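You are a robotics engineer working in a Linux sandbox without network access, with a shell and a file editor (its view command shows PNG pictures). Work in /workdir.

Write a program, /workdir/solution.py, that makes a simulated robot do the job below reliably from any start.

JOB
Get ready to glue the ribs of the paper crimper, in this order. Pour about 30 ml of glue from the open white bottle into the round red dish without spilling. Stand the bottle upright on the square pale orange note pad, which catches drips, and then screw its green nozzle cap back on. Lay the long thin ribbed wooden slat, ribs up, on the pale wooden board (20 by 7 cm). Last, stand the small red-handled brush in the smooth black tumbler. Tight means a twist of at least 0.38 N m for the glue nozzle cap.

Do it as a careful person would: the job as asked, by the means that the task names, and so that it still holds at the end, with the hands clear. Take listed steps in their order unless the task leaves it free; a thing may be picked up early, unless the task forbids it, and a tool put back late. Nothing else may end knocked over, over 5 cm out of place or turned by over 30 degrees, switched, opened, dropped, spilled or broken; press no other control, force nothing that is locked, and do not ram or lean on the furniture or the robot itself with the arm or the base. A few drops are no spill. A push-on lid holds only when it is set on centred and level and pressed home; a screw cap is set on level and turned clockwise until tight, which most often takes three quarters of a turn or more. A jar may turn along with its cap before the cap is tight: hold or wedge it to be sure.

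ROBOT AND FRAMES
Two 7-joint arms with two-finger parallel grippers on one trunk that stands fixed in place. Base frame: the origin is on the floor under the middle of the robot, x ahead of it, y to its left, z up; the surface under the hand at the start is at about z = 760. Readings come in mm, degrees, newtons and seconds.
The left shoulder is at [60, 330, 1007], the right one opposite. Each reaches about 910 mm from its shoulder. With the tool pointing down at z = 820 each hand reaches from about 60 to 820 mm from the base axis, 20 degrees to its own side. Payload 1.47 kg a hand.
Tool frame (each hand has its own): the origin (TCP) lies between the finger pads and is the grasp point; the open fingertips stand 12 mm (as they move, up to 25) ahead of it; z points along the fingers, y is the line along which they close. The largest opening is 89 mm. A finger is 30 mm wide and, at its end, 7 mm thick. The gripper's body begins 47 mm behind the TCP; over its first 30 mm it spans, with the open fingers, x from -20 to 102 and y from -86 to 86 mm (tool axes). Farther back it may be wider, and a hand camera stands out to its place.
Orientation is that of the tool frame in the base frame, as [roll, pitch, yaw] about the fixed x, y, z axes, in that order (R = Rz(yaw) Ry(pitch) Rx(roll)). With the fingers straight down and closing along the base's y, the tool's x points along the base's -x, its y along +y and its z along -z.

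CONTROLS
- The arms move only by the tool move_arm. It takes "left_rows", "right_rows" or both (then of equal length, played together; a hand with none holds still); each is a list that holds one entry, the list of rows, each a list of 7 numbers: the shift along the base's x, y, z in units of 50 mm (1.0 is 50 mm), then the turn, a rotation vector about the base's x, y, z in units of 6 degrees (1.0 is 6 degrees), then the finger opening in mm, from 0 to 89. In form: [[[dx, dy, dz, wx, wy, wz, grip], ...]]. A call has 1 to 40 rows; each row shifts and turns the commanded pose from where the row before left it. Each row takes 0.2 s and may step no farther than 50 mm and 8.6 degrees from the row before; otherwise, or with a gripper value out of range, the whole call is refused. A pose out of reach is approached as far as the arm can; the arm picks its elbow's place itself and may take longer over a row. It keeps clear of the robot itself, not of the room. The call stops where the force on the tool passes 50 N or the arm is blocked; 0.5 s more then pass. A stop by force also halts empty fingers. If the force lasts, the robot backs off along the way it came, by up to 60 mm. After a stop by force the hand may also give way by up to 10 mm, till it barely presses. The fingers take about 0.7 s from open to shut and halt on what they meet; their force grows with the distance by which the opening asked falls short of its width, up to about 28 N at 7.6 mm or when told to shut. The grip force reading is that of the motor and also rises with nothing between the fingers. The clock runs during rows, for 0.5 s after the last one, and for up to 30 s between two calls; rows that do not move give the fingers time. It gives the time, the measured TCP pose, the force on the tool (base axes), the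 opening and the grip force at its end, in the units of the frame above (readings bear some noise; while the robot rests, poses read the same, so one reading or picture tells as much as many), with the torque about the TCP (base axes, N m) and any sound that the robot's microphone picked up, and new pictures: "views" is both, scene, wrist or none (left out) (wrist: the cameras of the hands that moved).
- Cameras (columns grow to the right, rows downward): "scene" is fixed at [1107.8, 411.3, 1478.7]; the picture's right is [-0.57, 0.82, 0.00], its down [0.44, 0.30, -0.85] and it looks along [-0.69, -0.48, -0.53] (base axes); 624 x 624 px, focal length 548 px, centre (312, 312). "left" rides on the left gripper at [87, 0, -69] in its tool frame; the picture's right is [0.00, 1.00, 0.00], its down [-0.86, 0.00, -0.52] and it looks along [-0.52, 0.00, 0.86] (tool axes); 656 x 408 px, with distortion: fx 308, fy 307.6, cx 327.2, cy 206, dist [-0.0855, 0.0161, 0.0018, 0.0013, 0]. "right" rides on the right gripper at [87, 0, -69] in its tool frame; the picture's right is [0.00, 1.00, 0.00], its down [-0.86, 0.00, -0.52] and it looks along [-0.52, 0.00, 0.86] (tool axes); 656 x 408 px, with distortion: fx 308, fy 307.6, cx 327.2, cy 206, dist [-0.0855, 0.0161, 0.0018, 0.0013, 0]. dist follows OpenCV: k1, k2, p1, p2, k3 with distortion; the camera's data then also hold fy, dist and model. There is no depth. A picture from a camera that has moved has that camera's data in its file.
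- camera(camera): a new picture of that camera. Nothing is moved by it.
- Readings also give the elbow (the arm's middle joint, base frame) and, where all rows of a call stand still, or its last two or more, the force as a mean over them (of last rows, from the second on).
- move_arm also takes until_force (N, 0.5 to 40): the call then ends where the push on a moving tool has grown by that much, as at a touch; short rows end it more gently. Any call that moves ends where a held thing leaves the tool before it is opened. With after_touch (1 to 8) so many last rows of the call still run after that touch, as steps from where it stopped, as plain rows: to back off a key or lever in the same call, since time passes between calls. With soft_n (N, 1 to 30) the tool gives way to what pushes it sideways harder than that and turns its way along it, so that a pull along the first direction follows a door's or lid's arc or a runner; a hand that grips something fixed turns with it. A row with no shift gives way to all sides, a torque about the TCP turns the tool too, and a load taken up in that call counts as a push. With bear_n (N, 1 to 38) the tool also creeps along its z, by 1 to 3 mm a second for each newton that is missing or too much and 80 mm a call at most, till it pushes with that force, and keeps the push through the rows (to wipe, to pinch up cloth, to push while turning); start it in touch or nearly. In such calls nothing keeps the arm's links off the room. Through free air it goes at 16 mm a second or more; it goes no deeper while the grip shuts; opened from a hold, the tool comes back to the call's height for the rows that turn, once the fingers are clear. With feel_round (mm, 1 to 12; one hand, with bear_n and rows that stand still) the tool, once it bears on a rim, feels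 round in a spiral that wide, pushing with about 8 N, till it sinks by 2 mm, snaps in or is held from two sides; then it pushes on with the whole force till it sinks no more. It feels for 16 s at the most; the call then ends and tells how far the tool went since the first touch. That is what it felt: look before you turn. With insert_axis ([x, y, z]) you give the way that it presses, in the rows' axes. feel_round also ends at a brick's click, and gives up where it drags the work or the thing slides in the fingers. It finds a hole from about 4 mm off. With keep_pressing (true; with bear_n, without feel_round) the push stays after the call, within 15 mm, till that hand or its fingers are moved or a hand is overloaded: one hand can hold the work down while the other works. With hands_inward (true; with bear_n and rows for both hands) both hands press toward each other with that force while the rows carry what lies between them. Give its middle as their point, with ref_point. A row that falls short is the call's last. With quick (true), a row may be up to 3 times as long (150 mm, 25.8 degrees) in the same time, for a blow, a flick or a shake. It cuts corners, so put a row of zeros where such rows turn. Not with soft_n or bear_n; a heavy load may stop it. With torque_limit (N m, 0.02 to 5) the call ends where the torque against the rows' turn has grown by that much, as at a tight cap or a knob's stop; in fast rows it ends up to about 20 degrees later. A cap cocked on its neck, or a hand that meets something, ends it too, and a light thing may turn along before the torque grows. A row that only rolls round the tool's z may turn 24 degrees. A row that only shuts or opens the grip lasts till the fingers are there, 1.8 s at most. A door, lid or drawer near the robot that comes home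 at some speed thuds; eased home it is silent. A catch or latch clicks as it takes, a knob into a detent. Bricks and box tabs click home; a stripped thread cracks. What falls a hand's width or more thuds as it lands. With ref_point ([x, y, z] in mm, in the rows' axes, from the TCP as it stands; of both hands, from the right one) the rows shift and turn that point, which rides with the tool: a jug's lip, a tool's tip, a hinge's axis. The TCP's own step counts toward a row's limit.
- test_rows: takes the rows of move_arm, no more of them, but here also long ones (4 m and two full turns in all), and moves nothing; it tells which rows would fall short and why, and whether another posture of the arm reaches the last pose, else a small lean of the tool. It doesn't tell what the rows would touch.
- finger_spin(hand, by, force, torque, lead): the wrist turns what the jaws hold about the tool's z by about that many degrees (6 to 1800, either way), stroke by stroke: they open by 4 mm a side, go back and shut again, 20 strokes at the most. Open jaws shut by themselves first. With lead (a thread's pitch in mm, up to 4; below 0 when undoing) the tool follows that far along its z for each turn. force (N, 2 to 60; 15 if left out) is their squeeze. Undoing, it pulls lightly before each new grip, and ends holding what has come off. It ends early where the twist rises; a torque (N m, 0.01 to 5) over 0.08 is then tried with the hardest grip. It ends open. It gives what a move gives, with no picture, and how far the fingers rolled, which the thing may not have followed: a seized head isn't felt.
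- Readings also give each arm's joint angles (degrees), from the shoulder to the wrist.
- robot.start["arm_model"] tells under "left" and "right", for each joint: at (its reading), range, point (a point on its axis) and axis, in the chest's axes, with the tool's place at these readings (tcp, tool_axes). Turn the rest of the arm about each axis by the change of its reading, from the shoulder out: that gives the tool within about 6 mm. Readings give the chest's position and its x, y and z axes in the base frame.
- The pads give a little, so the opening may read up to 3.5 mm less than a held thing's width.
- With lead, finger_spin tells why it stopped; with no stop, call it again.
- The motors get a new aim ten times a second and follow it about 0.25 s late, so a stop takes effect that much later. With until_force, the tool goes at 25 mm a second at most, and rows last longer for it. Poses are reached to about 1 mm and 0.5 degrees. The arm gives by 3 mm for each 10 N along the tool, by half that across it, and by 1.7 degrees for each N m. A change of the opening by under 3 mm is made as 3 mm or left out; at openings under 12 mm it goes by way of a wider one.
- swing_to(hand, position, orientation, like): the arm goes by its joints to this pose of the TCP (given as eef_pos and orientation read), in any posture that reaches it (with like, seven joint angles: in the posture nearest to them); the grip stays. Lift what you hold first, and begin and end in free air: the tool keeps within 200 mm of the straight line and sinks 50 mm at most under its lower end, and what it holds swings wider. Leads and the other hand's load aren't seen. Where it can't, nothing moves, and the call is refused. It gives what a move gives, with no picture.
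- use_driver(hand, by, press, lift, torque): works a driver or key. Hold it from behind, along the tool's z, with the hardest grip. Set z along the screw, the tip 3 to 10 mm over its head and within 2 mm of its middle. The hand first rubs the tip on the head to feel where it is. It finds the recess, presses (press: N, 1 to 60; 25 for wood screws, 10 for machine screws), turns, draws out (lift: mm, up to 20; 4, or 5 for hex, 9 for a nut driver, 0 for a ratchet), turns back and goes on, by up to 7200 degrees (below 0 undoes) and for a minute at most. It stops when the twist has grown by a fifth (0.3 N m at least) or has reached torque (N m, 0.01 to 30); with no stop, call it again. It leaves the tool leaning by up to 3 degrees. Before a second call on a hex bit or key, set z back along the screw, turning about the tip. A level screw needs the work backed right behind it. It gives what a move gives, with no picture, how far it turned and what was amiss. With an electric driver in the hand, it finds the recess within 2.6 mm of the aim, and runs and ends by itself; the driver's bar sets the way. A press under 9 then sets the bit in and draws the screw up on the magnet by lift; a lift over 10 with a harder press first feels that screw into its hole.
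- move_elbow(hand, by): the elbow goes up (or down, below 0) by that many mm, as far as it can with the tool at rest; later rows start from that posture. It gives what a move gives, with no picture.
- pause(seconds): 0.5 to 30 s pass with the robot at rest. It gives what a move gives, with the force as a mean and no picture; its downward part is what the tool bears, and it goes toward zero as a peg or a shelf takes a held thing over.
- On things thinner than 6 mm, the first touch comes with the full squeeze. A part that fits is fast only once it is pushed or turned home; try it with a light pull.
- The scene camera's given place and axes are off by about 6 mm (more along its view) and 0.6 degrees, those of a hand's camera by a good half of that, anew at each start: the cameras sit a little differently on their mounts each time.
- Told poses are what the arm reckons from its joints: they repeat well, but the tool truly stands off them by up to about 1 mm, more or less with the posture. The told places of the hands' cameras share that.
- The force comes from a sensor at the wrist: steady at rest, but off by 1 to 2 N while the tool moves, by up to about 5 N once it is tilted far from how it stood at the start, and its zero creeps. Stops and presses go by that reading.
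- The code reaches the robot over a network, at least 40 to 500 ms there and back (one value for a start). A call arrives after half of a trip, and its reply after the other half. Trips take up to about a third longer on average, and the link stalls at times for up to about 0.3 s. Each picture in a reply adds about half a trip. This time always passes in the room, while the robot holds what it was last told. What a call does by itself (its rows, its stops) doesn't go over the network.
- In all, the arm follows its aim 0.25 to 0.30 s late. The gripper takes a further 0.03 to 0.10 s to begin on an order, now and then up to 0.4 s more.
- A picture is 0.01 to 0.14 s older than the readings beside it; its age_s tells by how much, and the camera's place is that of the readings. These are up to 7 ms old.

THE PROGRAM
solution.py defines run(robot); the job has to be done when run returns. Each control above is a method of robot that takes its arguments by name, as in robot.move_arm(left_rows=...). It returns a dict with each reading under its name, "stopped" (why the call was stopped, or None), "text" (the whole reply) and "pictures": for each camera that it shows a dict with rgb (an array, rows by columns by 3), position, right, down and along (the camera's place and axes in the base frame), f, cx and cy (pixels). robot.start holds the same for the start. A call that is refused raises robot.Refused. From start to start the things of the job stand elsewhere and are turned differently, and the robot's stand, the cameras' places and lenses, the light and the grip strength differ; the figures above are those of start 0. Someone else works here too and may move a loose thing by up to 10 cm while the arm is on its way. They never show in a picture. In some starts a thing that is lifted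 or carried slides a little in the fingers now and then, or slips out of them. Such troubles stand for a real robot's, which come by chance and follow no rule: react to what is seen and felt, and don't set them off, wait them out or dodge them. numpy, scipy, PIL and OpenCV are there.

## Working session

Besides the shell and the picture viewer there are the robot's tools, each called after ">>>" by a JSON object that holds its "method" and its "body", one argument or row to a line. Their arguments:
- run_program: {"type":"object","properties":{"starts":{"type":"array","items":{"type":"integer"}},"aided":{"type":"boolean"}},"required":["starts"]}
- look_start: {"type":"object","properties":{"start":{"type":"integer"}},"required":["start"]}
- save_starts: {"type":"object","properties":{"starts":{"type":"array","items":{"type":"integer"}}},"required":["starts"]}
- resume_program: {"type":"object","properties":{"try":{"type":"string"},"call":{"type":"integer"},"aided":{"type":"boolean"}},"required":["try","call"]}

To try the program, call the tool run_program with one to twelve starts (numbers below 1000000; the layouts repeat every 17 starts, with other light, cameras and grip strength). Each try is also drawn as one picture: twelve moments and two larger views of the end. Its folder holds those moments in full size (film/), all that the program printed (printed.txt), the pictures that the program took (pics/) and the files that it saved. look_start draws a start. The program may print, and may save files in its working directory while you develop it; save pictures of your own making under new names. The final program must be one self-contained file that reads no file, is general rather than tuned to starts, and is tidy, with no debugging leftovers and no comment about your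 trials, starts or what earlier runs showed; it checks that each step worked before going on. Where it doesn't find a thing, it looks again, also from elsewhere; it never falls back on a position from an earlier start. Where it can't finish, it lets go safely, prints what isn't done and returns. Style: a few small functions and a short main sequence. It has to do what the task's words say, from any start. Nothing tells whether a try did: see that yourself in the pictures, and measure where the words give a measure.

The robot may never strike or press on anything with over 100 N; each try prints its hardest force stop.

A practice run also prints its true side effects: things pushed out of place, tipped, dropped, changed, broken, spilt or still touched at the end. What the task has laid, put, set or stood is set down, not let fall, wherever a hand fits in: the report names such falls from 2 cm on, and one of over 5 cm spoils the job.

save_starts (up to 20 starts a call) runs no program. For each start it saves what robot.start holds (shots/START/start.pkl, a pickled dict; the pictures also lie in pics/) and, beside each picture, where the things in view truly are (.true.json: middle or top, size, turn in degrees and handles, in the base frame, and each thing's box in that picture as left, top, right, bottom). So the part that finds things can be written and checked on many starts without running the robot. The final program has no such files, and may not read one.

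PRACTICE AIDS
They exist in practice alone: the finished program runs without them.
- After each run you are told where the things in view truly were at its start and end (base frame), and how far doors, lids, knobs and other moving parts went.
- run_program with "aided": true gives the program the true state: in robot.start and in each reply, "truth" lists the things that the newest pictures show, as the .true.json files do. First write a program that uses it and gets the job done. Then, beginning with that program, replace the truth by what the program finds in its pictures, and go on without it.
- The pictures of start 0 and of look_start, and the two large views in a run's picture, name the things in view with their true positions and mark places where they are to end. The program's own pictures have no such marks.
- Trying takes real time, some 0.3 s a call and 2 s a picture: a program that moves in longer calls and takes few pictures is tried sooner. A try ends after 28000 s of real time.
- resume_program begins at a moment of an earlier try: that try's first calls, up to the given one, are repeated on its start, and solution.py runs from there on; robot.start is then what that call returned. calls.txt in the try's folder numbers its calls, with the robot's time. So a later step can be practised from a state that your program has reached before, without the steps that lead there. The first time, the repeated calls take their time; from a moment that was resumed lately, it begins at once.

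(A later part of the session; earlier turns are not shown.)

```bash
cd /workdir; cat src/c_vision.py src/d_bot.py
```

```text
# ---------------------------------------------------------------- seeing

FEATURES = ("green", "red", "black", "white", "orange", "pale", "brown")
MARGIN = 30
AREA = ((210, 830), (-470, 470))


def ramp(value, start, end):
    return ((value - start) / (end - start)).clip(0, 1)


def tones(rgb, blur):
    """Brightness, redness and blueness on a log scale, so that their contrasts do not depend on the light."""
    r, g, b = cv2.split(np.log(cv2.GaussianBlur(rgb, (0, 0), blur) + 12))
    return (r + g + b) / 3, r - g, b - g


def features(rgb, blur):
    """For each of the FEATURES a picture in which 1 is a clear contrast, and one of where the colour fits."""
    light, red, blue = tones(rgb, blur)
    return [(2.5 * ramp(red, 0.1, -0.4) * ramp(blue, 0.1, -0.1) * ramp(light, 2.9, 3.2), 1),
            (2.5 * ramp(red, 0.15, 0.7), 1),
            (3 * ramp(light, 5.0, 3.2) * ramp(abs(red), 0.5, 0.25), 1),
            (3 * blue + 2 * light - 8 * red, ramp(blue, -0.75, -0.55) * ramp(abs(red), 0.32, 0.22) * ramp(light, 4.2, 4.6)),
            (7 * (light + blue), ramp(abs(red - 0.26), 0.16, 0.1) * ramp(abs(blue + 0.42), 0.25, 0.15) * ramp(light, 4.2, 4.6)),
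            (7 * (light + blue), ramp(abs(red - 0.11), 0.14, 0.1) * ramp(abs(blue + 0.45), 0.25, 0.15) * ramp(light, 4.2, 4.6)),
            (12 * red - 3 * light, ramp(abs(red - 0.22), 0.17, 0.1) * ramp(abs(blue + 0.58), 0.3, 0.18) * ramp(light, 4.2, 4.5))]


def fingertip(opening):
    return 25.5 - 13.5 * (opening / OPEN) ** 2.5


class View:
    """An undistorted picture and its camera. What the fingers hide, and all beyond the frame, reads as NaN."""

    def __init__(self, picture, position, tool=None, opening=OPEN):
        height, width = picture["rgb"].shape[:2]
        lens = np.array([[picture["f"], 0, picture["cx"]], [0, picture.get("fy", picture["f"]), picture["cy"]], [0, 0, 1]])
        wider = lens + [[0, 0, MARGIN], [0, 0, MARGIN], [0, 0, 0]]
        maps = cv2.initUndistortRectifyMap(lens, np.array(picture.get("dist", [0.0] * 5)), None, wider,
                                           (width + 2 * MARGIN, height + 2 * MARGIN), cv2.CV_32FC1)
        self.rgb = cv2.remap(picture["rgb"].astype(np.float32), *maps, cv2.INTER_LINEAR, borderMode=cv2.BORDER_REPLICATE)
        self.position, self.focal = np.array(position), picture["f"]
        self.matrix = wider @ np.array([picture[axis] for axis in ("right", "down", "along")])
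        hidden = ((maps[0] < 0) | (maps[0] > width - 1) | (maps[1] < 0) | (maps[1] > height - 1)).astype(np.uint8)
        for side in (1, -1) if tool else ():
            tip = fingertip(opening) + 1
            corners = np.array([(x, side * (opening / 2 + y), tip + z) for x in (-16, 16)
                                for y, z in ((0, 0), (9, 0), (0, -70), (17, -33), (60, -80))])
            outline = self.project(tool.place(corners))
            cv2.fillConvexPoly(hidden, cv2.convexHull(outline.astype(np.int32)), 1)
        hidden[[0, -1]] = 1
        self.veil, self.stacks = np.where(hidden, np.nan, 0).astype(np.float32), {}

    def project(self, points):
        rays = (points - self.position) @ self.matrix.T
        return (rays[..., :2] / rays[..., 2:].clip(1e-3)).clip(-5000, 5000).astype(np.float32)

    def read(self, image, points):
        """What an image of this view shows at the points (rows by columns by 3)."""
        return cv2.remap(image + self.veil, self.project(points), None, cv2.INTER_LINEAR, borderValue=np.nan)

    def contrasts(self, model, positions, axes, spread):
        """For each pose and edge of a model, from -1 to 1, how clearly the edge shows; NaN where it is hidden."""
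        blur = 0.7 if spread < 2.5 else 1.8
        if blur not in self.stacks:
            layers = [(image + self.veil, np.uint8(255 * fits + 0 * image)) for image, fits in features(self.rgb, blur)]
            self.stacks[blur] = [np.vstack(images) for images in zip(*layers)]
        eyes = turned(np.swapaxes(axes, -1, -2), self.position - positions)
        front, back = (eyes @ normal.T > (model.point * normal).sum(1) for normal in (model.front, model.back))
        shown = np.flatnonzero((front != back).any(0))
        if not len(shown):
            return np.zeros((len(positions), 0))
        part, rows = Model(*(field[shown] for field in model)), len(self.veil)
        cameras = np.concatenate([self.matrix @ axes, ((positions - self.position) @ self.matrix.T)[..., None]], 2)

        def read(stack, offset):
            points = np.c_[part.point + column(offset) * part.outward, np.ones(len(shown))].astype(np.float32)
            u, v, depth = (cameras[:, i].astype(np.float32) @ points.T for i in range(3))
            depth = depth.clip(1e-3)
            v = (v / depth).clip(0, rows - 1) + np.float32(part.feature * rows)
            return cv2.remap(self.stacks[blur][stack], (u / depth).clip(-2, 5000), v, cv2.INTER_LINEAR, borderValue=np.nan)

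        inward, outward = np.minimum(part.room, spread + 1.2 * length(eyes).mean() / self.focal).T
        contrast = np.tanh(read(0, -inward) - read(0, outward))
        return np.where((front != back)[:, shown], np.minimum(contrast, np.float32(1.2 / 255) * read(1, -inward) - 0.2), np.nan)


# ---------------------------------------------------------------- models

Model = namedtuple("Model", "point outward front back room feature")
Model.__doc__ = """Points on edges. One shows where just one of its two faces (front, back: their normals) is
turned to the camera. Its feature is then higher inside than outside, within the room that it has on either side."""


def edges(feature, point, outward, front=UP, back=0 * UP, room=(9, 9)):
    point = np.reshape(point, (-1, 3)).astype(float)
    vectors = [np.broadcast_to(vector, point.shape) for vector in (outward, front, back)]
    return Model(point, *vectors, np.tile(room, (len(point), 1)), np.full(len(point), FEATURES.index(feature)))


def join(*models):
    return Model(*(np.concatenate(parts) for parts in zip(*models)))


def carried(model, pose):
    return Model(pose.place(model.point), *(turned(pose.axes, vectors) for vectors in model[1:4]), *model[4:])


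def line(feature, start, end, count, outward, **how):
    return edges(feature, np.linspace(start, end, count), outward, **how)


def oval(reach, z, count=24, offset=0):
    """Points round an ellipse with these half axes, and its normals."""
    around = level((np.arange(count) + offset) * 360 / count)
    a, b = np.broadcast_to(reach, 2)
    normals = around * [b, a, 0]
    return around * [a, b, 0] + z * UP, normals / column(length(normals))


def box(a, b, z):
    """Points round a rectangle with these half sides, and its normals."""
    sides = [(level(turn), level(turn + 90), *((a, b) if turn % 180 == 0 else (b, a))) for turn in (0, 90, 180, 270)]
    places = [(far * normal + along * across + z * UP, normal) for normal, across, far, half in sides
              for along in np.linspace(3 - half, half - 3, int(half / 12) + 7)]
    return tuple(np.array(places).transpose(1, 0, 2))


def crease(feature, section, below, above, **how):
    """The outline where two faces meet all round; below and above are the elevations of their normals."""
    points, normals = section
    front, back = (np.cos(angle) * normals + np.sin(angle) * UP for angle in np.radians([below, above]))
    return edges(feature, points, normals, front, back, **how)


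def flanks(feature, reaches, heights, **how):
    """The outline at the sides of a round body whose half axes change evenly between two heights."""
    parts = []
    for share in np.linspace(0.2, 0.8, 2 + int(np.ptp(heights) / 30)):
        reach, z = (np.multiply(pair[0], 1 - share) + np.multiply(pair[1], share) for pair in (reaches, heights))
        slope = (np.mean(reaches[0]) - np.mean(reaches[1])) / np.ptp(heights)
        parts.append(edges(feature, *oval(reach, z), *(oval(reach, z, offset=half)[1] + slope * UP for half in (-0.5, 0.5)), **how))
    return join(*parts)


def drum(feature, radius, low, high, **how):
    return join(crease(feature, oval(radius, low), -90, 0, **how), crease(feature, oval(radius, high), 0, 90, **how),
                flanks(feature, (radius, radius), (low, high), **how))


def mirrored(feature, start, end, count, outward=(0, 1, 0), **how):
    """A straight edge and its mirror image at the other side of y = 0."""
    return join(*(line(feature, flip * start, flip * end, count, flip * outward, **how) for flip in np.array([[1, 1, 1], [1, -1, 1]])))


def border(feature, section, outward):
    """The near half of a line round a body, at which its colour ends."""
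    return edges(feature, section[0], outward, section[1] - 0.3 * UP, room=(6, 9))


def hoop(feature, outer, inner, low, high):
    """A flat ring round a neck that hides its far part."""
    points, normals = oval(outer, (low + high) / 2)
    how = {"front": normals + UP, "room": ((outer - inner) / 2, 9)}
    rise = (high - low) / 2 * UP
    return join(edges(feature, points - rise / 2, normals - 0.3 * UP, **how), edges(feature, points * [inner / outer, inner / outer, 1] + rise / 2, 0.3 * UP - normals, **how))


BODY = (29, 20)
NECK_TOP, CAP_SEAT, SKIRT = 126, 115, 16.6
RING = hoop("green", 15.2, 11.5, 108, 110.5)
MODELS = {
    "bottle": join(RING, border("green", oval(BODY, 54), -UP), border("green", oval(BODY, 69), UP),
                   crease("white", oval(BODY, 2), -90, 0), crease("white", oval(BODY, 77), 0, 20),
                   flanks("white", (BODY, BODY), (0, 53)), flanks("white", (BODY, (17.5, 12)), (74, 106))),
    "cap": join(drum("green", 14.5, 0, 15.5), flanks("green", (4.3, 1.3), (26, 46), room=(2, 9)), border("green", oval(1.3, 46, 6), UP)),
    "dish": join(crease("red", oval(42, 1), -90, 0), flanks("red", (41, 45.5), (0, 46)), edges("white", *oval(42.5, 46.5)),
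                 edges("red", *oval(45.5, 46), room=(1.5, 9))),
    "pad": edges("orange", *box(38, 38, 10)),
    "tumbler": join(crease("black", oval(36.3, 125, 36), 0, 90), flanks("black", (34, 36.3), (50, 125))),
    "board": edges("pale", *box(100, 30, 12)),
    "slat": join(mirrored("brown", (-120, 7.8, 4), (120, 7.8, 4), 16, room=(1.5, 9)),
                 mirrored("brown", (-112, 1.5, 4), (112, 1.5, 4), 8, room=(1.5, 1.7)),
                 mirrored("brown", (-105, 4.8, 4), (105, 4.8, 4), 10, (0, -1, 0), room=(1.5, 1.7)),
                 *(line("brown", (end * 124, -6.3, 4), (end * 124, 6.3, 4), 3, (end, 0, 0)) for end in (1, -1))),
    "upturned slat": edges("pale", *box(146, 10, 5)),
    "brush": join(mirrored("red", (-78, 2.9, 4), (-40, 4.8, 5), 4, room=(3, 9)), mirrored("red", (-28, 5, 5), (28, 4.3, 5), 5, room=(3, 9)),
                  *(line("red", (x, -1.5, 6), (x, 1.5, 6), 3, (np.sign(x), 0, 0)) for x in (-82, 33)),
                  *(line("white", (x, -4, 8), (x, 4, 8), 3, (np.sign(x - 47), 0, 0)) for x in (33, 61))),
}
MODELS["fallen cap"] = carried(MODELS["cap"], Pose(SKIRT * UP, turn_matrix(114 * LEFT)) @ Pose(-7.75 * UP, np.eye(3)))
CAPPED = join(MODELS["bottle"], carried(MODELS["cap"], Pose(CAP_SEAT * UP, np.eye(3))))
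YAWS = {"bottle": (180, 45), "fallen cap": (360, 30), "pad": (90, 10), "board": (180, 6), "slat": (180, 4), "upturned slat": (180, 4), "brush": (360, 8)}
RIM = join(edges("white", *oval(42.5, 46.5, 72), room=(1.5, 1.5)), edges("red", *oval(45.5, 46, 72), room=(1.2, 9)))
FINGER_MODEL = join(*(mirrored("black", start, end, 8, outward, front=[1, 0, 0], room=(2, 9)) for start, end, outward in (
    ((15, 45.5, 9.7), (15, 50.5, 9.7), (0.7, 0, 0.7)), ((12.5, 44.4, 9.7), (-11.5, 44.4, 9.7), (0, -0.7, 0.7)),
    ((-14.6, 44.4, 7), (-14.6, 44.4, -17), (-0.7, -0.7, 0)), ((15, 51.4, 8), (15, 51.4, -5), (0.7, 0.7, 0)))))


# ---------------------------------------------------------------- fitting

Fit = namedtuple("Fit", "pose score count")
DOUBT = 20


def match(views, model, positions, axes, spread):
    """How well a model shows at each of these poses (1 is perfect, 0 not at all), and by how many points."""
    total, count = np.zeros(len(positions)), np.zeros(len(positions))
    for view in views:
        off_centre = abs(view.project(positions) - np.divide(view.veil.shape[::-1], 2))
        near = np.flatnonzero((off_centre < (450, 320)).all(1) | (len(positions) < 999))
        for i in np.array_split(near, len(near) // 2000 + 1) if len(near) else ():
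            contrasts = view.contrasts(model, positions[i], axes[i], spread)
            total[i] += np.nansum(contrasts, 1)
            count[i] += np.isfinite(contrasts).sum(1)
    return total / (count + DOUBT), count


def refine(views, model, pose, reach, rounds=9, count=160):
    """The best pose near this one; reach is how far to look, in shifts along and turns about the model's axes."""
    def poses(steps):
        return pose @ Pose(steps[:, :3], turn_matrix(steps[:, 3:]))

    reach, cloud = np.array(reach, float), RANDOM.normal(0, 0.5, (5 * count, 6))
    for spread in np.geomspace(np.clip(reach[:3].max() / 2, 1, 4), 0.3, rounds):
        score = match(views, model, *poses(cloud * reach), spread)[0] - 0.01 * (cloud ** 2).sum(1)
        best = cloud[np.argsort(-score)[:12]]
        cloud = best[RANDOM.integers(6, size=count)] + RANDOM.normal(0, 0.2, (count, 12)) @ (best - best.mean(0))
        cloud += RANDOM.normal(0, 0.01, cloud.shape)
    positions, axes = poses(best[:5].mean(0, keepdims=True) * reach)
    return Fit(Pose(positions[0], axes[0]), *(value[0] for value in match(views, model, positions, axes, 0.8)))


def polish(views, model, pose, turn):
    """Cameras disagree by a few mm, so each view gets a fit of its own, and these are pooled."""
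    fits = [refine([view], model, pose, (4, 4, 0, 0, 0, turn), 6) for view in views]
    evidence = np.array([fit.score * (fit.count + DOUBT) for fit in fits])
    weights, count = evidence.clip(0.01) ** 2, sum(fit.count for fit in fits)
    position = np.average([fit.pose.position for fit in fits], 0, weights)
    axes = Rotation.from_matrix([fit.pose.axes for fit in fits]).mean(weights).as_matrix()
    return Fit(Pose(position, axes), evidence.sum() / (count + DOUBT), count)


def find(views, name, area=AREA, z=TABLE):
    """The best fit of a thing that stands or lies in its usual way within an area."""
    model, (period, step) = MODELS[name], YAWS.get(name, (0, 0))
    bold = Model(*(field[model.room[:, 1] > 4] for field in model))
    grids = np.meshgrid(np.arange(*area[0], 7.0), np.arange(*area[1], 7.0), [z], np.arange(0, period, step) if step else [0])
    guesses = np.stack(grids, -1).reshape(-1, 4)
    for part, spread, keep in ((Model(*(field[::3] for field in bold)), 4, 6000), (bold, 4, 1000), (model, 2, 1000)):
        guesses = guesses + RANDOM.uniform(-0.5, 0.5, guesses.shape) * [7, 7, 0, step]
        score = match(views, part, guesses[:, :3], upright(guesses[:, 3]), spread)[0]
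        best = guesses[np.argsort(-score)[:min(keep, len(score) // 10)]]
        guesses = np.repeat(best, 8, 0)
    fits = []
    while len(best) and len(fits) < 4:
        fit = refine(views, model, Pose(best[0, :3], upright(best[0, 3])), (np.ptp(model.point[:, 0]) / 8 + 4, 8, 0, 0, 0, step))
        fits.append(polish(views, model, fit.pose, step / 3) if len(views) > 1 else fit)
        same = (abs((best[:, :3] - fit.pose.position) @ fit.pose.axes) < model.point.max(0) + 5).all(1)
        best = best[1:][~(same & (level(best[:, 3]) @ fit.pose.axes[:, 0] > 0.9 if period > 180 else same))[1:]]
    return max(fits, key=lambda fit: fit.score)


DISH_RADIUS, DISH_FLOOR, PUDDLE_DEPTH = 38.0, 9.3, 5.0


def glue_amount(view, dish):
    """The ml of glue in the dish, by its bright edge, which first spreads over the floor and then climbs the wall."""
    way = np.arange(6, DISH_RADIUS + 16, 0.2)
    radius, depth = np.minimum(way, DISH_RADIUS), PUDDLE_DEPTH + (way - DISH_RADIUS).clip(0)
    around = level(bearing(dish.position - view.position) + np.r_[-50:-13, 14:51])
    shore = dish.position + column(DISH_FLOOR + depth) * UP + radius[:, None] * around[:, None]
    light = view.read(tones(view.rgb, 0.7)[0], shore)
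    drop = np.nan_to_num(light[:, :-10] - light[:, 10:])
    edge, strength = np.argmax(drop, 1) + 5, drop.max(1)
    return np.median(np.where(strength > 0.18, np.pi * radius[edge] ** 2 * depth[edge] / 1000, 0))


# ---------------------------------------------------------------- other things on the table

CELL, CORNER, CELLS = 7.0, np.array([120.0, -700.0, TABLE]), (120, 200, 30)


def clutter_distance(views, posts):
    """A function that gives the distance of points from things that stand up from the table, save the posts.

    A place is taken if no view sees bare table through it, and two see something where another sees table."""
    places = CORNER + CELL * np.stack(np.indices(CELLS), -1)
    strange = []
    for view in views:
        light, red, blue = tones(view.rgb, 1.2)
        wood, glare = (abs(red - 0.16) < 0.19) & (blue < -0.2) & (light > 4.0), (light > 5.35) & (abs(red) < 0.15)
        strange.append(np.float32(~wood & ~glare))
    bare = ndimage.binary_erosion(np.any([view.read(image, places[:, :, 0]) == 0 for view, image in zip(views, strange)], 0))
    taken = np.zeros(CELLS, bool)
    for k in range(3, 22):
        seen = np.array([view.read(image, places[:, :, k]) for view, image in zip(views, strange)])
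        grounds = [view.position + (places[:, :, k] - view.position) / (1 - k * CELL / (view.position[2] - TABLE)) for view in views]
        behind = np.array([ndimage.map_coordinates(bare, ((ground - CORNER) / CELL)[..., :2].transpose(2, 0, 1), order=0) for ground in grounds])
        possible = ~(seen < 0.5).any(0) & (seen > 0.5).any(0) & (post_gap(places[:, :, 0], posts) > 25)
        sure = ndimage.binary_opening(possible & (((seen > 0.5) & behind).sum(0) >= 2), np.ones((2, 2)))
        taken[:, :, :k + 1] |= ndimage.binary_dilation(sure, np.ones((3, 3)), 16, possible)[..., None]
    field = CELL * (ndimage.distance_transform_edt(~taken) - 0.5) if taken.any() else np.full(CELLS, 999.0)
    return lambda points: ndimage.map_coordinates(field, np.moveaxis((points - CORNER) / CELL, -1, 0), order=1, cval=999.0)


# ---------------------------------------------------------------- driving the robot

Held = namedtuple("Held", "hand grasp")


class Things(dict):
    def __missing__(self, name):
        raise Trouble(f"the {name} was not found")


class Bot:
    """The robot with its newest readings, and what it knows of the things and of the job."""

    def __init__(self, robot):
        self.robot, self.reading = robot, dict(robot.start)
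        self.arms = {hand: Arm(robot.start, hand) for hand in HANDS}
        self.grip, self.mounts = {hand: OPEN for hand in HANDS}, {hand: [] for hand in HANDS}
        self.things, self.held, self.placed, self.views = Things(), {}, set(), []
        self.glue, self.cap_turn, self.tight = 0.0, 0.0, False
        self.clutter = lambda points: np.full(points.shape[:-1], 999.0)

    def call(self, control, **arguments):
        try:
            self.reading.update(getattr(self.robot, control)(**arguments))
        except self.robot.Refused as refusal:
            raise Trouble(f"{control} was refused: {refusal}") from refusal
        require(not self.lost(), f"the {' and the '.join(self.lost())} slipped out of the fingers")

    def lost(self):
        return [name for name, held in self.held.items() if self.width(held.hand) < 8]

    def pose(self, hand):
        axes = Rotation.from_euler("xyz", self.reading[hand + "_orientation"], degrees=True).as_matrix()
        return Pose(np.array(self.reading[hand + "_eef_pos"], float), axes)

    def joints(self, hand):
        return np.array(self.reading[hand + "_joint angles"], float)

    def width(self, hand):
        return self.reading[hand + "_width"]

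    def load(self, hand):
        return next((name for name, held in self.held.items() if held.hand == hand), None)

    def where(self, name):
        if name not in self.held:
            return self.things[name]
        return self.pose(self.held[name].hand) @ self.held[name].grasp.inverse()

    def posts(self, names):
        standing = [(self.things[name].position, POSTS[name]) for name in names if name in self.things and name not in self.held]
        return [(x, y, radius, z + height) for (x, y, z), posts in standing for radius, height in posts if z < TABLE + 50]

    def hull(self, hand, joints=None):
        """Centres and radii of spheres that cover an arm and its load, or only the arm at other joint angles."""
        joints, name = (self.joints(hand), self.load(hand)) if joints is None else (joints, None)
        (centres,), radii, _ = self.arms[hand].hull(joints[None], self.width(hand))
        if name is None:
            return centres, radii
        return np.r_[centres, self.where(name).place(LOAD_BALLS[name][:, :3])], np.r_[radii, LOAD_BALLS[name][:, 3]]

    def is_at(self, hand, goal, slack):
        miss = goal.inverse() @ self.pose(hand)
        return length(miss.position) < slack and length(turn_between(np.eye(3), miss.axes)) < slack / 2

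    def play(self, hand, poses, step=40, turn=8, **options):
        """Moves along straight legs through these poses; tells why it was stopped, if it was."""
        rows = []
        for start, end in zip([self.pose(hand), *poses], poses):
            shift, spin = end.position - start.position, turn_between(start.axes, end.axes)
            count = int(max(length(shift) / step, length(spin) / turn)) + 1
            rows += [[*(shift / count / 50).tolist(), *(spin / count / 6).tolist(), float(self.grip[hand])]] * count
        for first in range(0, len(rows), 40):
            self.call("move_arm", **{hand + "_rows": [rows[first:first + 40]]}, **options)
            if self.reading["stopped"]:
                return self.reading["stopped"]
        return ""

    def move(self, hand, *poses, **pace):
        """Moves through free air. Rows count from the last aim, which a press leaves off, so a miss is made up once."""
        stop = self.play(hand, poses, **pace)
        if not (stop or self.is_at(hand, poses[-1], 3)) and length(self.reading[hand + "_contact_force"]) < 8:
            stop = self.play(hand, poses[-1:], **pace)
        require(self.is_at(hand, poses[-1], 8), f"the {hand} hand did not arrive {stop}".strip())

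    def jaws(self, hand, opening):
        self.grip[hand] = opening
        self.call("move_arm", **{hand + "_rows": [[[0, 0, 0, 0, 0, 0, float(opening)]]]})

    def view(self, hand):
        """A new picture. The first ones also tell, by the open fingers in them, where the camera truly sits."""
        self.call("camera", camera=hand)
        picture, tool = self.reading["pictures"][hand], self.pose(hand)
        if len(self.mounts[hand]) < 3:
            told = View(picture, picture["position"])
            fingers = refine([told], FINGER_MODEL, tool, (6, 6, 6, 0, 0, 0), 12).pose
            self.mounts[hand].append((told.position - fingers.position) @ tool.axes)
        position = tool.position + tool.axes @ np.median(self.mounts[hand], 0)
        return View(picture, position) if self.load(hand) else View(picture, position, tool, self.width(hand))

    def plans(self, hands, route, options, swing=True, count=600, **how):
        """The ways to follow a route with one of these hands, the best first."""
        found = [plan for hand in hands for plan in Planner(self, hand, **how).search(route, options, swing, count)]
        require(found, "no way was found that is in reach and clear")
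        return sorted(found, key=lambda plan: plan.cost)

    def begin(self, route, plans):
        """Swings to the beginning of a route, by one plan after another till the arm's posture allows the rest."""
        for _ in range(6):
            require(plans, "the arm has no posture for the way")
            plan, way = plans[0], route(**plans[0].choice)
            angles = Rotation.from_matrix(way.take[0].axes).as_euler("xyz", degrees=True)
            with suppress(Trouble):
                self.call("swing_to", hand=plan.hand, position=way.take[0].position.tolist(), orientation=angles.tolist(),
                          like=plan.first.tolist())
                joints = self.joints(plan.hand)
                as_planned = abs(joints - plan.first).max() < 8
                if self.is_at(plan.hand, way.take[0], 12) and (as_planned or plan.planner.play(way, joints[None], False)[0] < np.inf):
                    return plan
            plans = [other for other in plans if abs(other.first - plan.first).max() > 20]
        raise Trouble("the arm cannot swing there")

    def swing(self, hands, route, options, **how):
        return self.begin(route, self.plans(hands, route, options, **how))
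```

```bash
cd /workdir; cat src/e_routes.py; sed -n 1,260p src/f_steps.py
```

```text
# ---------------------------------------------------------------- routes
# Each gives a function from free choices (numbers, or arrays of them) to a Route, and the values of those choices.

HEADINGS = np.arange(-180, 180, 10)
CAMERA = Pose(np.array([87.0, 0, -69]), turn_matrix(-31 * LEFT))
BOTTLE_HEIGHTS, BOTTLE_REACH = [0, 72, 108, 109, 126], [29, 29, 13, 15, 11.5]
PAD_TOP, BOARD_TOP, TUMBLER_FLOOR, BRUSH_END = 10, 12, 5, 82.5
SAFE_TILT = 55
APPROACH, RETREAT = 100, 60


def approach(pose, back=APPROACH):
    """The poses that lead from high above, and then along the fingers, to a grasp."""
    before = pose.back(back)
    return [Pose(before.position.clip((0, -999, HOVER), (620, 999, 9999)), pose.axes), before, pose]


def hold_of(bot, name, grasp):
    """Where a thing is, and the tool's pose in its frame: this one, unless it is held already."""
    return bot.where(name), bot.held[name].grasp if name in bot.held else grasp


def transfer(bot, name, grasp, height, path, dislike):
    """Takes a thing unless it is held, lifts it, carries it along a path and leaves it at the end."""
    source, grasp = hold_of(bot, name, grasp)
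    carry = [pose @ grasp for pose in [source.at(bot.things[name].position[2] + height)] + path]
    return Route([] if name in bot.held else approach(source @ grasp), carry, approach(carry[-1], RETREAT)[1::-1], grasp, dislike)


def pouring(dish, heading, tilt, skew):
    """The pose of the bottle with its lip over the dish's middle, as low as the dish's rim and the table allow."""
    heights = np.arange(NECK_TOP + 1)
    bulge = np.interp(heights, BOTTLE_HEIGHTS, BOTTLE_REACH) - BOTTLE_REACH[-1]
    sine, cosine = np.sin(np.radians(tilt)), np.cos(np.radians(tilt))
    behind, below = (NECK_TOP - heights) * sine - bulge * cosine, (NECK_TOP - heights) * cosine + bulge * sine
    lip = Pose(np.max(np.clip(109 - behind, 25, 58) + below) * UP, turn_matrix(tilt * LEFT))
    return dish.facing(heading) @ lip @ Pose(-np.array([BOTTLE_REACH[-1], 0, NECK_TOP]), upright(-skew))


def bottle_route(bot, by_dish):
    """Takes the bottle across its flat sides, and carries it to the pad, straight or by way of the dish."""
    def route(side, skew, pitch, spout, stand):
        source, grasp = hold_of(bot, "bottle", Pose(56 * UP, attitude(side + skew, pitch)))
        goal, path, heading = bot.things["pad"].raised(PAD_TOP).facing(stand - grasp.heading), [], (source @ grasp).heading
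        if by_dish:
            path = [pouring(bot.things["dish"], spout, tilt, grasp.heading) for tilt in (0, SAFE_TILT, SAFE_TILT, 80, 105)]
            path[:2] = path[0].at(TABLE + 150), path[1].raised(40)
            path += path[2::-1]
        turns = abs(wrap(spout - heading)) + abs(wrap(stand - spout)) if by_dish else abs(wrap(stand - heading))
        return transfer(bot, "bottle", grasp, 150, path + [goal.at(TABLE + 150), goal],
                        (skew / 20) ** 2 + abs(pitch - 25) / 30 + turns / 600)
    return route, {"side": [0, 180], "skew": np.arange(-30, 31, 5), "pitch": [20, 25, 30, 35], "spout": HEADINGS, "stand": HEADINGS}


def hold_route(bot, sides=(0, 180)):
    """Holds the standing bottle low and by the fingertips, which leaves room above it for the other hand."""
    def route(side, skew, pitch):
        bottle, grasp = bot.things["bottle"], Pose(np.array([-10, 0, 52]), attitude(0 * pitch, pitch))
        return Route(approach(bottle.facing(bottle.yaw + side + skew) @ grasp), dislike=(skew / 12) ** 2 + abs(pitch - 15) / 3)
    return route, {"side": sides, "skew": np.arange(-30, 31, 5), "pitch": [12, 15, 18]}


CAP_GRASP = Pose(26.5 * UP, attitude(0, 90))


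def cap_route(bot):
    def route(heading, yaw):
        seat = bot.things["bottle"].raised(CAP_SEAT).facing(yaw)
        return transfer(bot, "cap", Pose(0 * UP, upright(heading)) @ CAP_GRASP, PAD_TOP + NECK_TOP + 20,
                        [seat.raised(NECK_TOP + 20 - CAP_SEAT), seat], abs(yaw) / 200)
    return route, {"heading": HEADINGS, "yaw": HEADINGS}


def righting_route(bot):
    """Takes the fallen cap across its skirt, from the nozzle's side, and tips it back on its base."""
    def route(side, lean, turn):
        cap, skirt = bot.things["fallen cap"], Pose(SKIRT * UP, np.eye(3))
        grasp = Pose(skirt.position, attitude(side, 90 + np.where(side, -lean, lean))).back(15.5)
        goal = cap.facing(cap.yaw + turn) @ Pose(17 * UP, turn_matrix(-95 * LEFT)) @ skirt.inverse()
        return transfer(bot, "fallen cap", grasp, 60, [goal.raised(60), goal], abs(turn) / 180)
    return route, {"side": [0, 180], "lean": np.arange(35, 61, 5), "turn": HEADINGS}


def screw_route(bot, hold):
    """Comes down on the cap and makes a stroke, with the camera away from the holding hand's or straight over it."""
    def route(side):
        start, end = (bot.things["cap"].facing(hold.heading + side + turn) @ CAP_GRASP for turn in (45, -45))
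        return Route(approach(start), leave=[end])
    return route, {"side": [0, 180]}


SLAT_CHOICES = {"side": [0, 180], "along": np.arange(-80, 81, 10), "lean": [0, 0, 0, -3, 3, -6, 6, -12, 12], "end": [0, 180],
                "height": [30, 60, 100, 150, 190]}


def slat_grasp(side, along, lean):
    """The fingertips reach to the table and pinch the slat's edges."""
    return Pose(column(along) * AHEAD + 24.5 * UP, attitude(side, 90 + lean))


def slat_route(bot):
    def route(side, along, lean, end, height, slide):
        board = bot.things["board"]
        goal = board.facing(board.yaw + end) @ Pose(column(slide) * AHEAD + BOARD_TOP * UP, np.eye(3))
        return transfer(bot, "slat", slat_grasp(side, along, lean), height, [goal.at(TABLE + height), goal],
                        (along / 60) ** 2 + abs(lean) / 3 + (slide / 15) ** 2 + height / 100)
    return route, {**SLAT_CHOICES, "slide": [0, 0, 0, -10, 10, -20, 20]}


def offer_route(bot):
    """Takes the upturned slat and holds it level across the robot's front."""
    def route(side, along, lean, end, height, out):
        goal = Pose(column(out) * AHEAD + HOVER * UP, upright(90 + end))
        return transfer(bot, "upturned slat", slat_grasp(side, along, lean), height, [goal], (along / 25) ** 2 + abs(lean) / 3)
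    return route, {**SLAT_CHOICES, "out": [400, 450, 500]}


def roll_route(bot, hand):
    """Comes to the offered slat's end, with the fingers over and under it, rolls half a turn and leaves."""
    end = Pose(bot.where("upturned slat").raised(2.5).position, attitude(-90 * bot.arms[hand].sign, 0)).back(130)

    def route(way):
        rolls = [end @ Pose(0 * UP, upright(way * angle)) for angle in (90, 0, -90)]
        return Route(approach(rolls[0]) + rolls[1:] + [rolls[2].back(APPROACH)])
    return route, {"way": [1, -1]}


def brush_route(bot):
    """Takes the brush by its metal band and stands it up with the bristles on top."""
    def route(side, lean, heading):
        grasp = Pose(np.array([42, 0, 5]), attitude(side, 90 + np.where(side, -lean, lean))).back(20)
        goal = Pose(bot.things["tumbler"].position + (TUMBLER_FLOOR + BRUSH_END) * UP, attitude(heading, 0))
        goal = goal @ Pose(-5 * UP, np.eye(3))
        return transfer(bot, "brush", grasp, 260, [goal.raised(150), goal], abs(lean - 10) / 15)
    return route, {"side": [0, 180], "lean": [0, 5, 10, 15, 20, 25], "heading": HEADINGS}


def lookout_route(bot, hand, point):
    """Points a camera at a place, with a line of sight past the other arm and the tall things."""
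    centres, radii = bot.hull(other_hand(hand))

    def route(heading, pitch, distance):
        eye = Pose(point, attitude(heading, pitch)).back(column(distance))
        sight = eye.place(np.linspace(0, distance - 90, 12, axis=-1)[..., None] * UP)
        gap = np.minimum(ball_gap(sight, np.zeros(12), centres, radii), post_gap(sight, bot.posts(POSTS)).min(-1))
        return Route([eye @ CAMERA.inverse()], dislike=6 * lack(gap.clip(-20), 45) + distance / 400)
    return route, {"heading": HEADINGS, "pitch": [40, 50, 60], "distance": [330, 400, 470, 540, 610]}


# ---------------------------------------------------------------- looking about

STATIONS = np.array([(640, 170, 1030), (480, 130, 1030), (260, 110, 1060), (380, 290, 1030)])
PARKING = np.array([330, 500, 1100])
BASES = {"bottle": ("pad", PAD_TOP, (36, 36)), "cap": ("bottle", CAP_SEAT, (6, 6)),
         "slat": ("board", BOARD_TOP, (100, 30)), "upturned slat": ("board", BOARD_TOP, (100, 30))}
FALLEN = {"fallen cap": "cap", "upturned slat": "slat"}
NEEDED = {"bottle": 0.3, "cap": 0.53, "fallen cap": 0.52, "brush": 0.58, "slat": 0.42, "upturned slat": 0.5}
SEEN = 0.18


def go_to(bot, hand, position, pitch):
    def route(heading):
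        return Route([Pose(position, attitude(heading, pitch))], dislike=abs(heading) / 30)
    bot.swing([hand], route, {"heading": np.arange(-20, 21, 10)}, count=200)


def park(bot, hand):
    place = PARKING * [1, bot.arms[hand].sign, 1]
    if length(bot.pose(hand).position - place) > 10:
        go_to(bot, hand, place, 90)


def offset(pose, base):
    """How far a pose is from the middle of a base, along and across that."""
    return abs((base.inverse() @ pose).position[:2])


def locate(bot, views, name):
    """Notes where a thing is: on the base where it belongs, on the table or, though it shows less well, where it was."""
    need, before, fit = NEEDED.get(name, 0.35), bot.things.pop(name, None), find(views, name)
    if name in BASES and BASES[name][0] in bot.things.keys() - bot.held.keys():
        base, height, extent = bot.things[BASES[name][0]], *BASES[name][1:]
        on_top = find(views, name, base.position[:2, None] + [-70, 70], base.position[2] + height)
        if on_top.score > max(need, 0.75 * fit.score) and all(offset(on_top.pose, base) < extent):
            fit = on_top
    if name == "cap" and find(views, "fallen cap", fit.pose.position[:2, None] + [-30, 30]).score > max(need, fit.score):
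        return
    if fit.score > need:
        bot.things[name] = fit.pose
    elif before and refine(views, MODELS[name], before, (3, 3, 0, 0, 0, 1)).score > 0.7 * need:
        bot.things[name] = before


def survey(bot, spread):
    """Looks over the table with the free hands, from places that vary by spread, and notes where the things are."""
    free = [hand for hand in HANDS if not bot.load(hand)]
    bot.views = views = []
    for station in STATIONS:
        for side in HANDS:
            hand = side if side in free else other_hand(side)
            with suppress(Trouble):
                go_to(bot, hand, station * [1, bot.arms[side].sign, 1] + spread * RANDOM.uniform((-1, -1, 0), 1), 60)
                views.append(bot.view(hand))
    for hand in free:
        park(bot, hand)
    require(views, "the table cannot be seen")
    for name in ("pad", "board", "dish", "tumbler", "bottle", "cap", "slat", "brush", *FALLEN):
        if name not in bot.held and FALLEN.get(name) not in bot.things:
            locate(bot, views, name)
    if "bottle" in bot.things.keys() - bot.held.keys():
        bot.things["bottle"] = refine(views, MODELS["bottle"], bot.things["bottle"], (2, 2, 0, 0, 0, 60)).pose
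    bot.clutter = clutter_distance(views, bot.posts(POSTS))


def watch(bot, hand, name):
    """Checks that a thing is still where it was, and notes its place more exactly."""
    model = CAPPED if name == "bottle" and "cap" in bot.placed else MODELS[name]
    fit, slack = refine([bot.view(hand)], model, bot.things[name], (9, 9, 0, 0, 0, 3)), 7 + model.point.max(0) / 10
    require(fit.score > SEEN and all(offset(fit.pose, bot.things[name]) < slack[:2]), f"the {name} is not where it was")
    bot.things[name] = fit.pose


def stand_by(bot, hand, point):
    """Brings a free hand to where it sees a place that the working hand's own camera cannot see."""
    bot.swing([hand], *lookout_route(bot, hand, point), count=400)


def regard(bot, name):
    """Notes how a thing sits in the fingers; gives the view."""
    hand = bot.held[name].hand
    view = bot.view(hand)
    slid, swung = (refine([view], MODELS[name], bot.where(name), (6, 3, 6, 0, tilt, 0), 12) for tilt in (0, 12))
    fit = swung if swung.score > slid.score + 0.06 else slid
    require(fit.score > SEEN, f"the {name} does not show in the fingers")
    bot.held[name] = Held(hand, fit.pose.inverse() @ bot.pose(hand))
    return view


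# ---------------------------------------------------------------- handling things

Grip = namedtuple("Grip", "opening leaving least most flat waiting")
Grip.__doc__ = """The openings before and after a grasp, the least and most width in it, whether the thing lies flat,
and how high over the table a hand waits with it."""
GRIPS = {"bottle": Grip(OPEN, OPEN, 36, 52, False, 250), "cap": Grip(42, 42, 26, 32, False, 160),
         "slat": Grip(36, 42, 16, 23, True, 60), "upturned slat": Grip(36, 42, 16, 23, True, 60),
         "brush": Grip(36, 26, 12, 19, True, 300), "fallen cap": Grip(46, 46, 26, 33, True, 100)}


def touch_down(bot, hand, goal, slack=7):
    """Lowers a hand till it bears on something, which has to be at about the goal."""
    require(not bot.play(hand, [goal.raised(slack + 3)], step=5, until_force=5), f"the {hand} hand met something too soon")
    require(bot.play(hand, [goal.raised(-slack)], step=2, until_force=3), f"the {hand} hand met nothing")


def shut_on(bot, hand, name):
    bot.jaws(hand, 0)
    require(GRIPS[name].least < bot.width(hand) < GRIPS[name].most, f"the fingers did not close on the {name}")


def seize(bot, hand, name, route, choice):
    """Closes in on a thing, looking at it anew on the way, and shuts the fingers on it."""
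    grip = GRIPS[name]
    for back in (APPROACH, 65, 35, 22 * grip.flat):
        watch(bot, hand, name)
        bot.grip[hand] = grip.opening
        bot.move(hand, route(**choice).take[-1].back(back), step=30)
    if grip.flat:
        touch_down(bot, hand, route(**choice).take[-1], 15)
    shut_on(bot, hand, name)


def take(bot, name, route, options, hands=HANDS, count=600, **how):
    """Picks a thing up unless it is held, and lifts it; gives the hand and the choice for the rest of the route."""
    how.update(handled=name, opening=GRIPS[name].opening, count=count)
    if name in bot.held:
        _, hand, choice, *_ = bot.plans([bot.held[name].hand], route, options, swing=False, **how)[0]
    else:
        _, hand, choice, *_ = bot.swing(hands, route, options, **how)
        seize(bot, hand, name, route, choice)
        bot.held[name] = Held(hand, route(**choice).grasp)
        bot.placed.discard(name)
    bot.move(hand, route(**choice).carry[0], step=25)
    return hand, choice


def release(bot, hand, name):
    """Opens the fingers and draws them back."""
    bot.things[name] = bot.where(name)
    bot.held.pop(name, None)
    bot.placed.add(name)
    bot.jaws(hand, GRIPS[name].leaving)
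    bot.move(hand, bot.pose(hand).back(RETREAT), step=20)


def clear_away(bot, hand):
    """Takes an empty hand up and to its side."""
    pose = bot.pose(hand)
    bot.move(hand, pose.at(max(pose.position[2], HOVER)))
    bot.jaws(hand, OPEN)
    park(bot, hand)


def set_down(bot, name, route, options):
    """Takes a thing unless it is held, and lets go of it where it meets the table at the route's end."""
    hand, choice = take(bot, name, route, options)
    bot.move(hand, route(**choice).carry[-2], route(**choice).carry[-1].raised(18), step=30, turn=6)
    touch_down(bot, hand, route(**choice).carry[-1], 12)
    release(bot, hand, name)
    clear_away(bot, hand)


def put_back(bot, name):
    """Sets a thing down where it was taken from."""
    def route(turn, height):
        goal = bot.things[name].facing(bot.things[name].yaw + turn)
        return transfer(bot, name, None, height, [goal.at(TABLE + height), goal], abs(turn) / 90 + height / 200)
    set_down(bot, name, route, {"turn": HEADINGS, "height": [40, 100, 150] if GRIPS[name].flat else [150, 200]})


def rests_on_base(bot, name, extent):
    """Whether a thing was set down, is on top of its base, and is this near the middle of that."""
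    if name not in bot.placed or not {name, BASES[name][0]} <= bot.things.keys():
        return False
    pose, base, height = bot.things[name], bot.things[BASES[name][0]], BASES[name][1]
    return abs(pose.position[2] - base.position[2] - height) < 5 and all(offset(pose, base) < extent)


# ---------------------------------------------------------------- the glue

DOSE, AFTERFLOW = 30.0, 1.5


def is_poured(bot):
    return bot.glue > DOSE - AFTERFLOW


def pour_glue(bot):
    route, options = bottle_route(bot, by_dish=True)
    hand, choice = take(bot, "bottle", route, options, count=1500, into="dish")

    def tip(tilt, lift=0, turn=6):
        grasp = bot.held["bottle"].grasp
        bot.move(hand, pouring(bot.things["dish"], choice["spout"], tilt, grasp.heading).raised(lift) @ grasp, step=25, turn=turn)

    regard(bot, "bottle")
    bot.move(hand, route(**choice).carry[1], step=25, turn=6)
    over_dish = bot.pose(hand)
    try:
        for lift in (40, 0):
            tip(SAFE_TILT, lift)
            watch(bot, hand, "dish")
        regard(bot, "bottle")
        meter_out(bot, hand, tip)
    finally:
        tip(SAFE_TILT)
        bot.call("pause", seconds=3)
        tip(SAFE_TILT, 40)
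        bot.move(hand, over_dish, step=25, turn=6)
    stand_bottle(bot)


def meter_out(bot, hand, tip):
    """Tilts the bottle on, slowly once the glue runs, till the dish holds the dose."""
    tilt, amounts, dish = SAFE_TILT, [0, 0], bot.things["dish"]
    while not is_poured(bot):
        require(tilt < 110, "no more glue comes out")
        tilt += 0.4 if bot.glue > 6 else 1.5
        tip(tilt, turn=0.5)
        view = bot.view(hand)
        dish = refine([view], RIM, dish, (3, 3, 2, 0, 0, 0), 16).pose
        amounts.append(glue_amount(view, dish))
        bot.glue = np.median(amounts[-3:])


def is_on_pad(bot):
    return rests_on_base(bot, "bottle", 16)


def stand_bottle(bot):
    route, options = bottle_route(bot, by_dish=False)
    hand, choice = take(bot, "bottle", route, options)
    helper = other_hand(hand)
    bot.move(hand, route(**choice).carry[-2], route(**choice).carry[-1].raised(60), step=25, turn=6)
    stand_by(bot, helper, bot.things["pad"].raised(PAD_TOP).position)
    watch(bot, helper, "pad")
    regard(bot, "bottle")
    touch_down(bot, hand, route(**choice).carry[-1])
    watch(bot, helper, "pad")
    require(all(offset(bot.where("bottle"), bot.things["pad"]) < 10), "the bottle is not in the middle of the pad")
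    release(bot, hand, "bottle")
    park(bot, helper)
    clear_away(bot, hand)


# ---------------------------------------------------------------- the cap

TWIST = 0.5
AT_NECK = {"handled": "bottle", "opening": GRIPS["cap"].opening, "room": 15}


def is_capped(bot):
    return rests_on_base(bot, "cap", 6)


def is_tight(bot):
    return bot.tight
```

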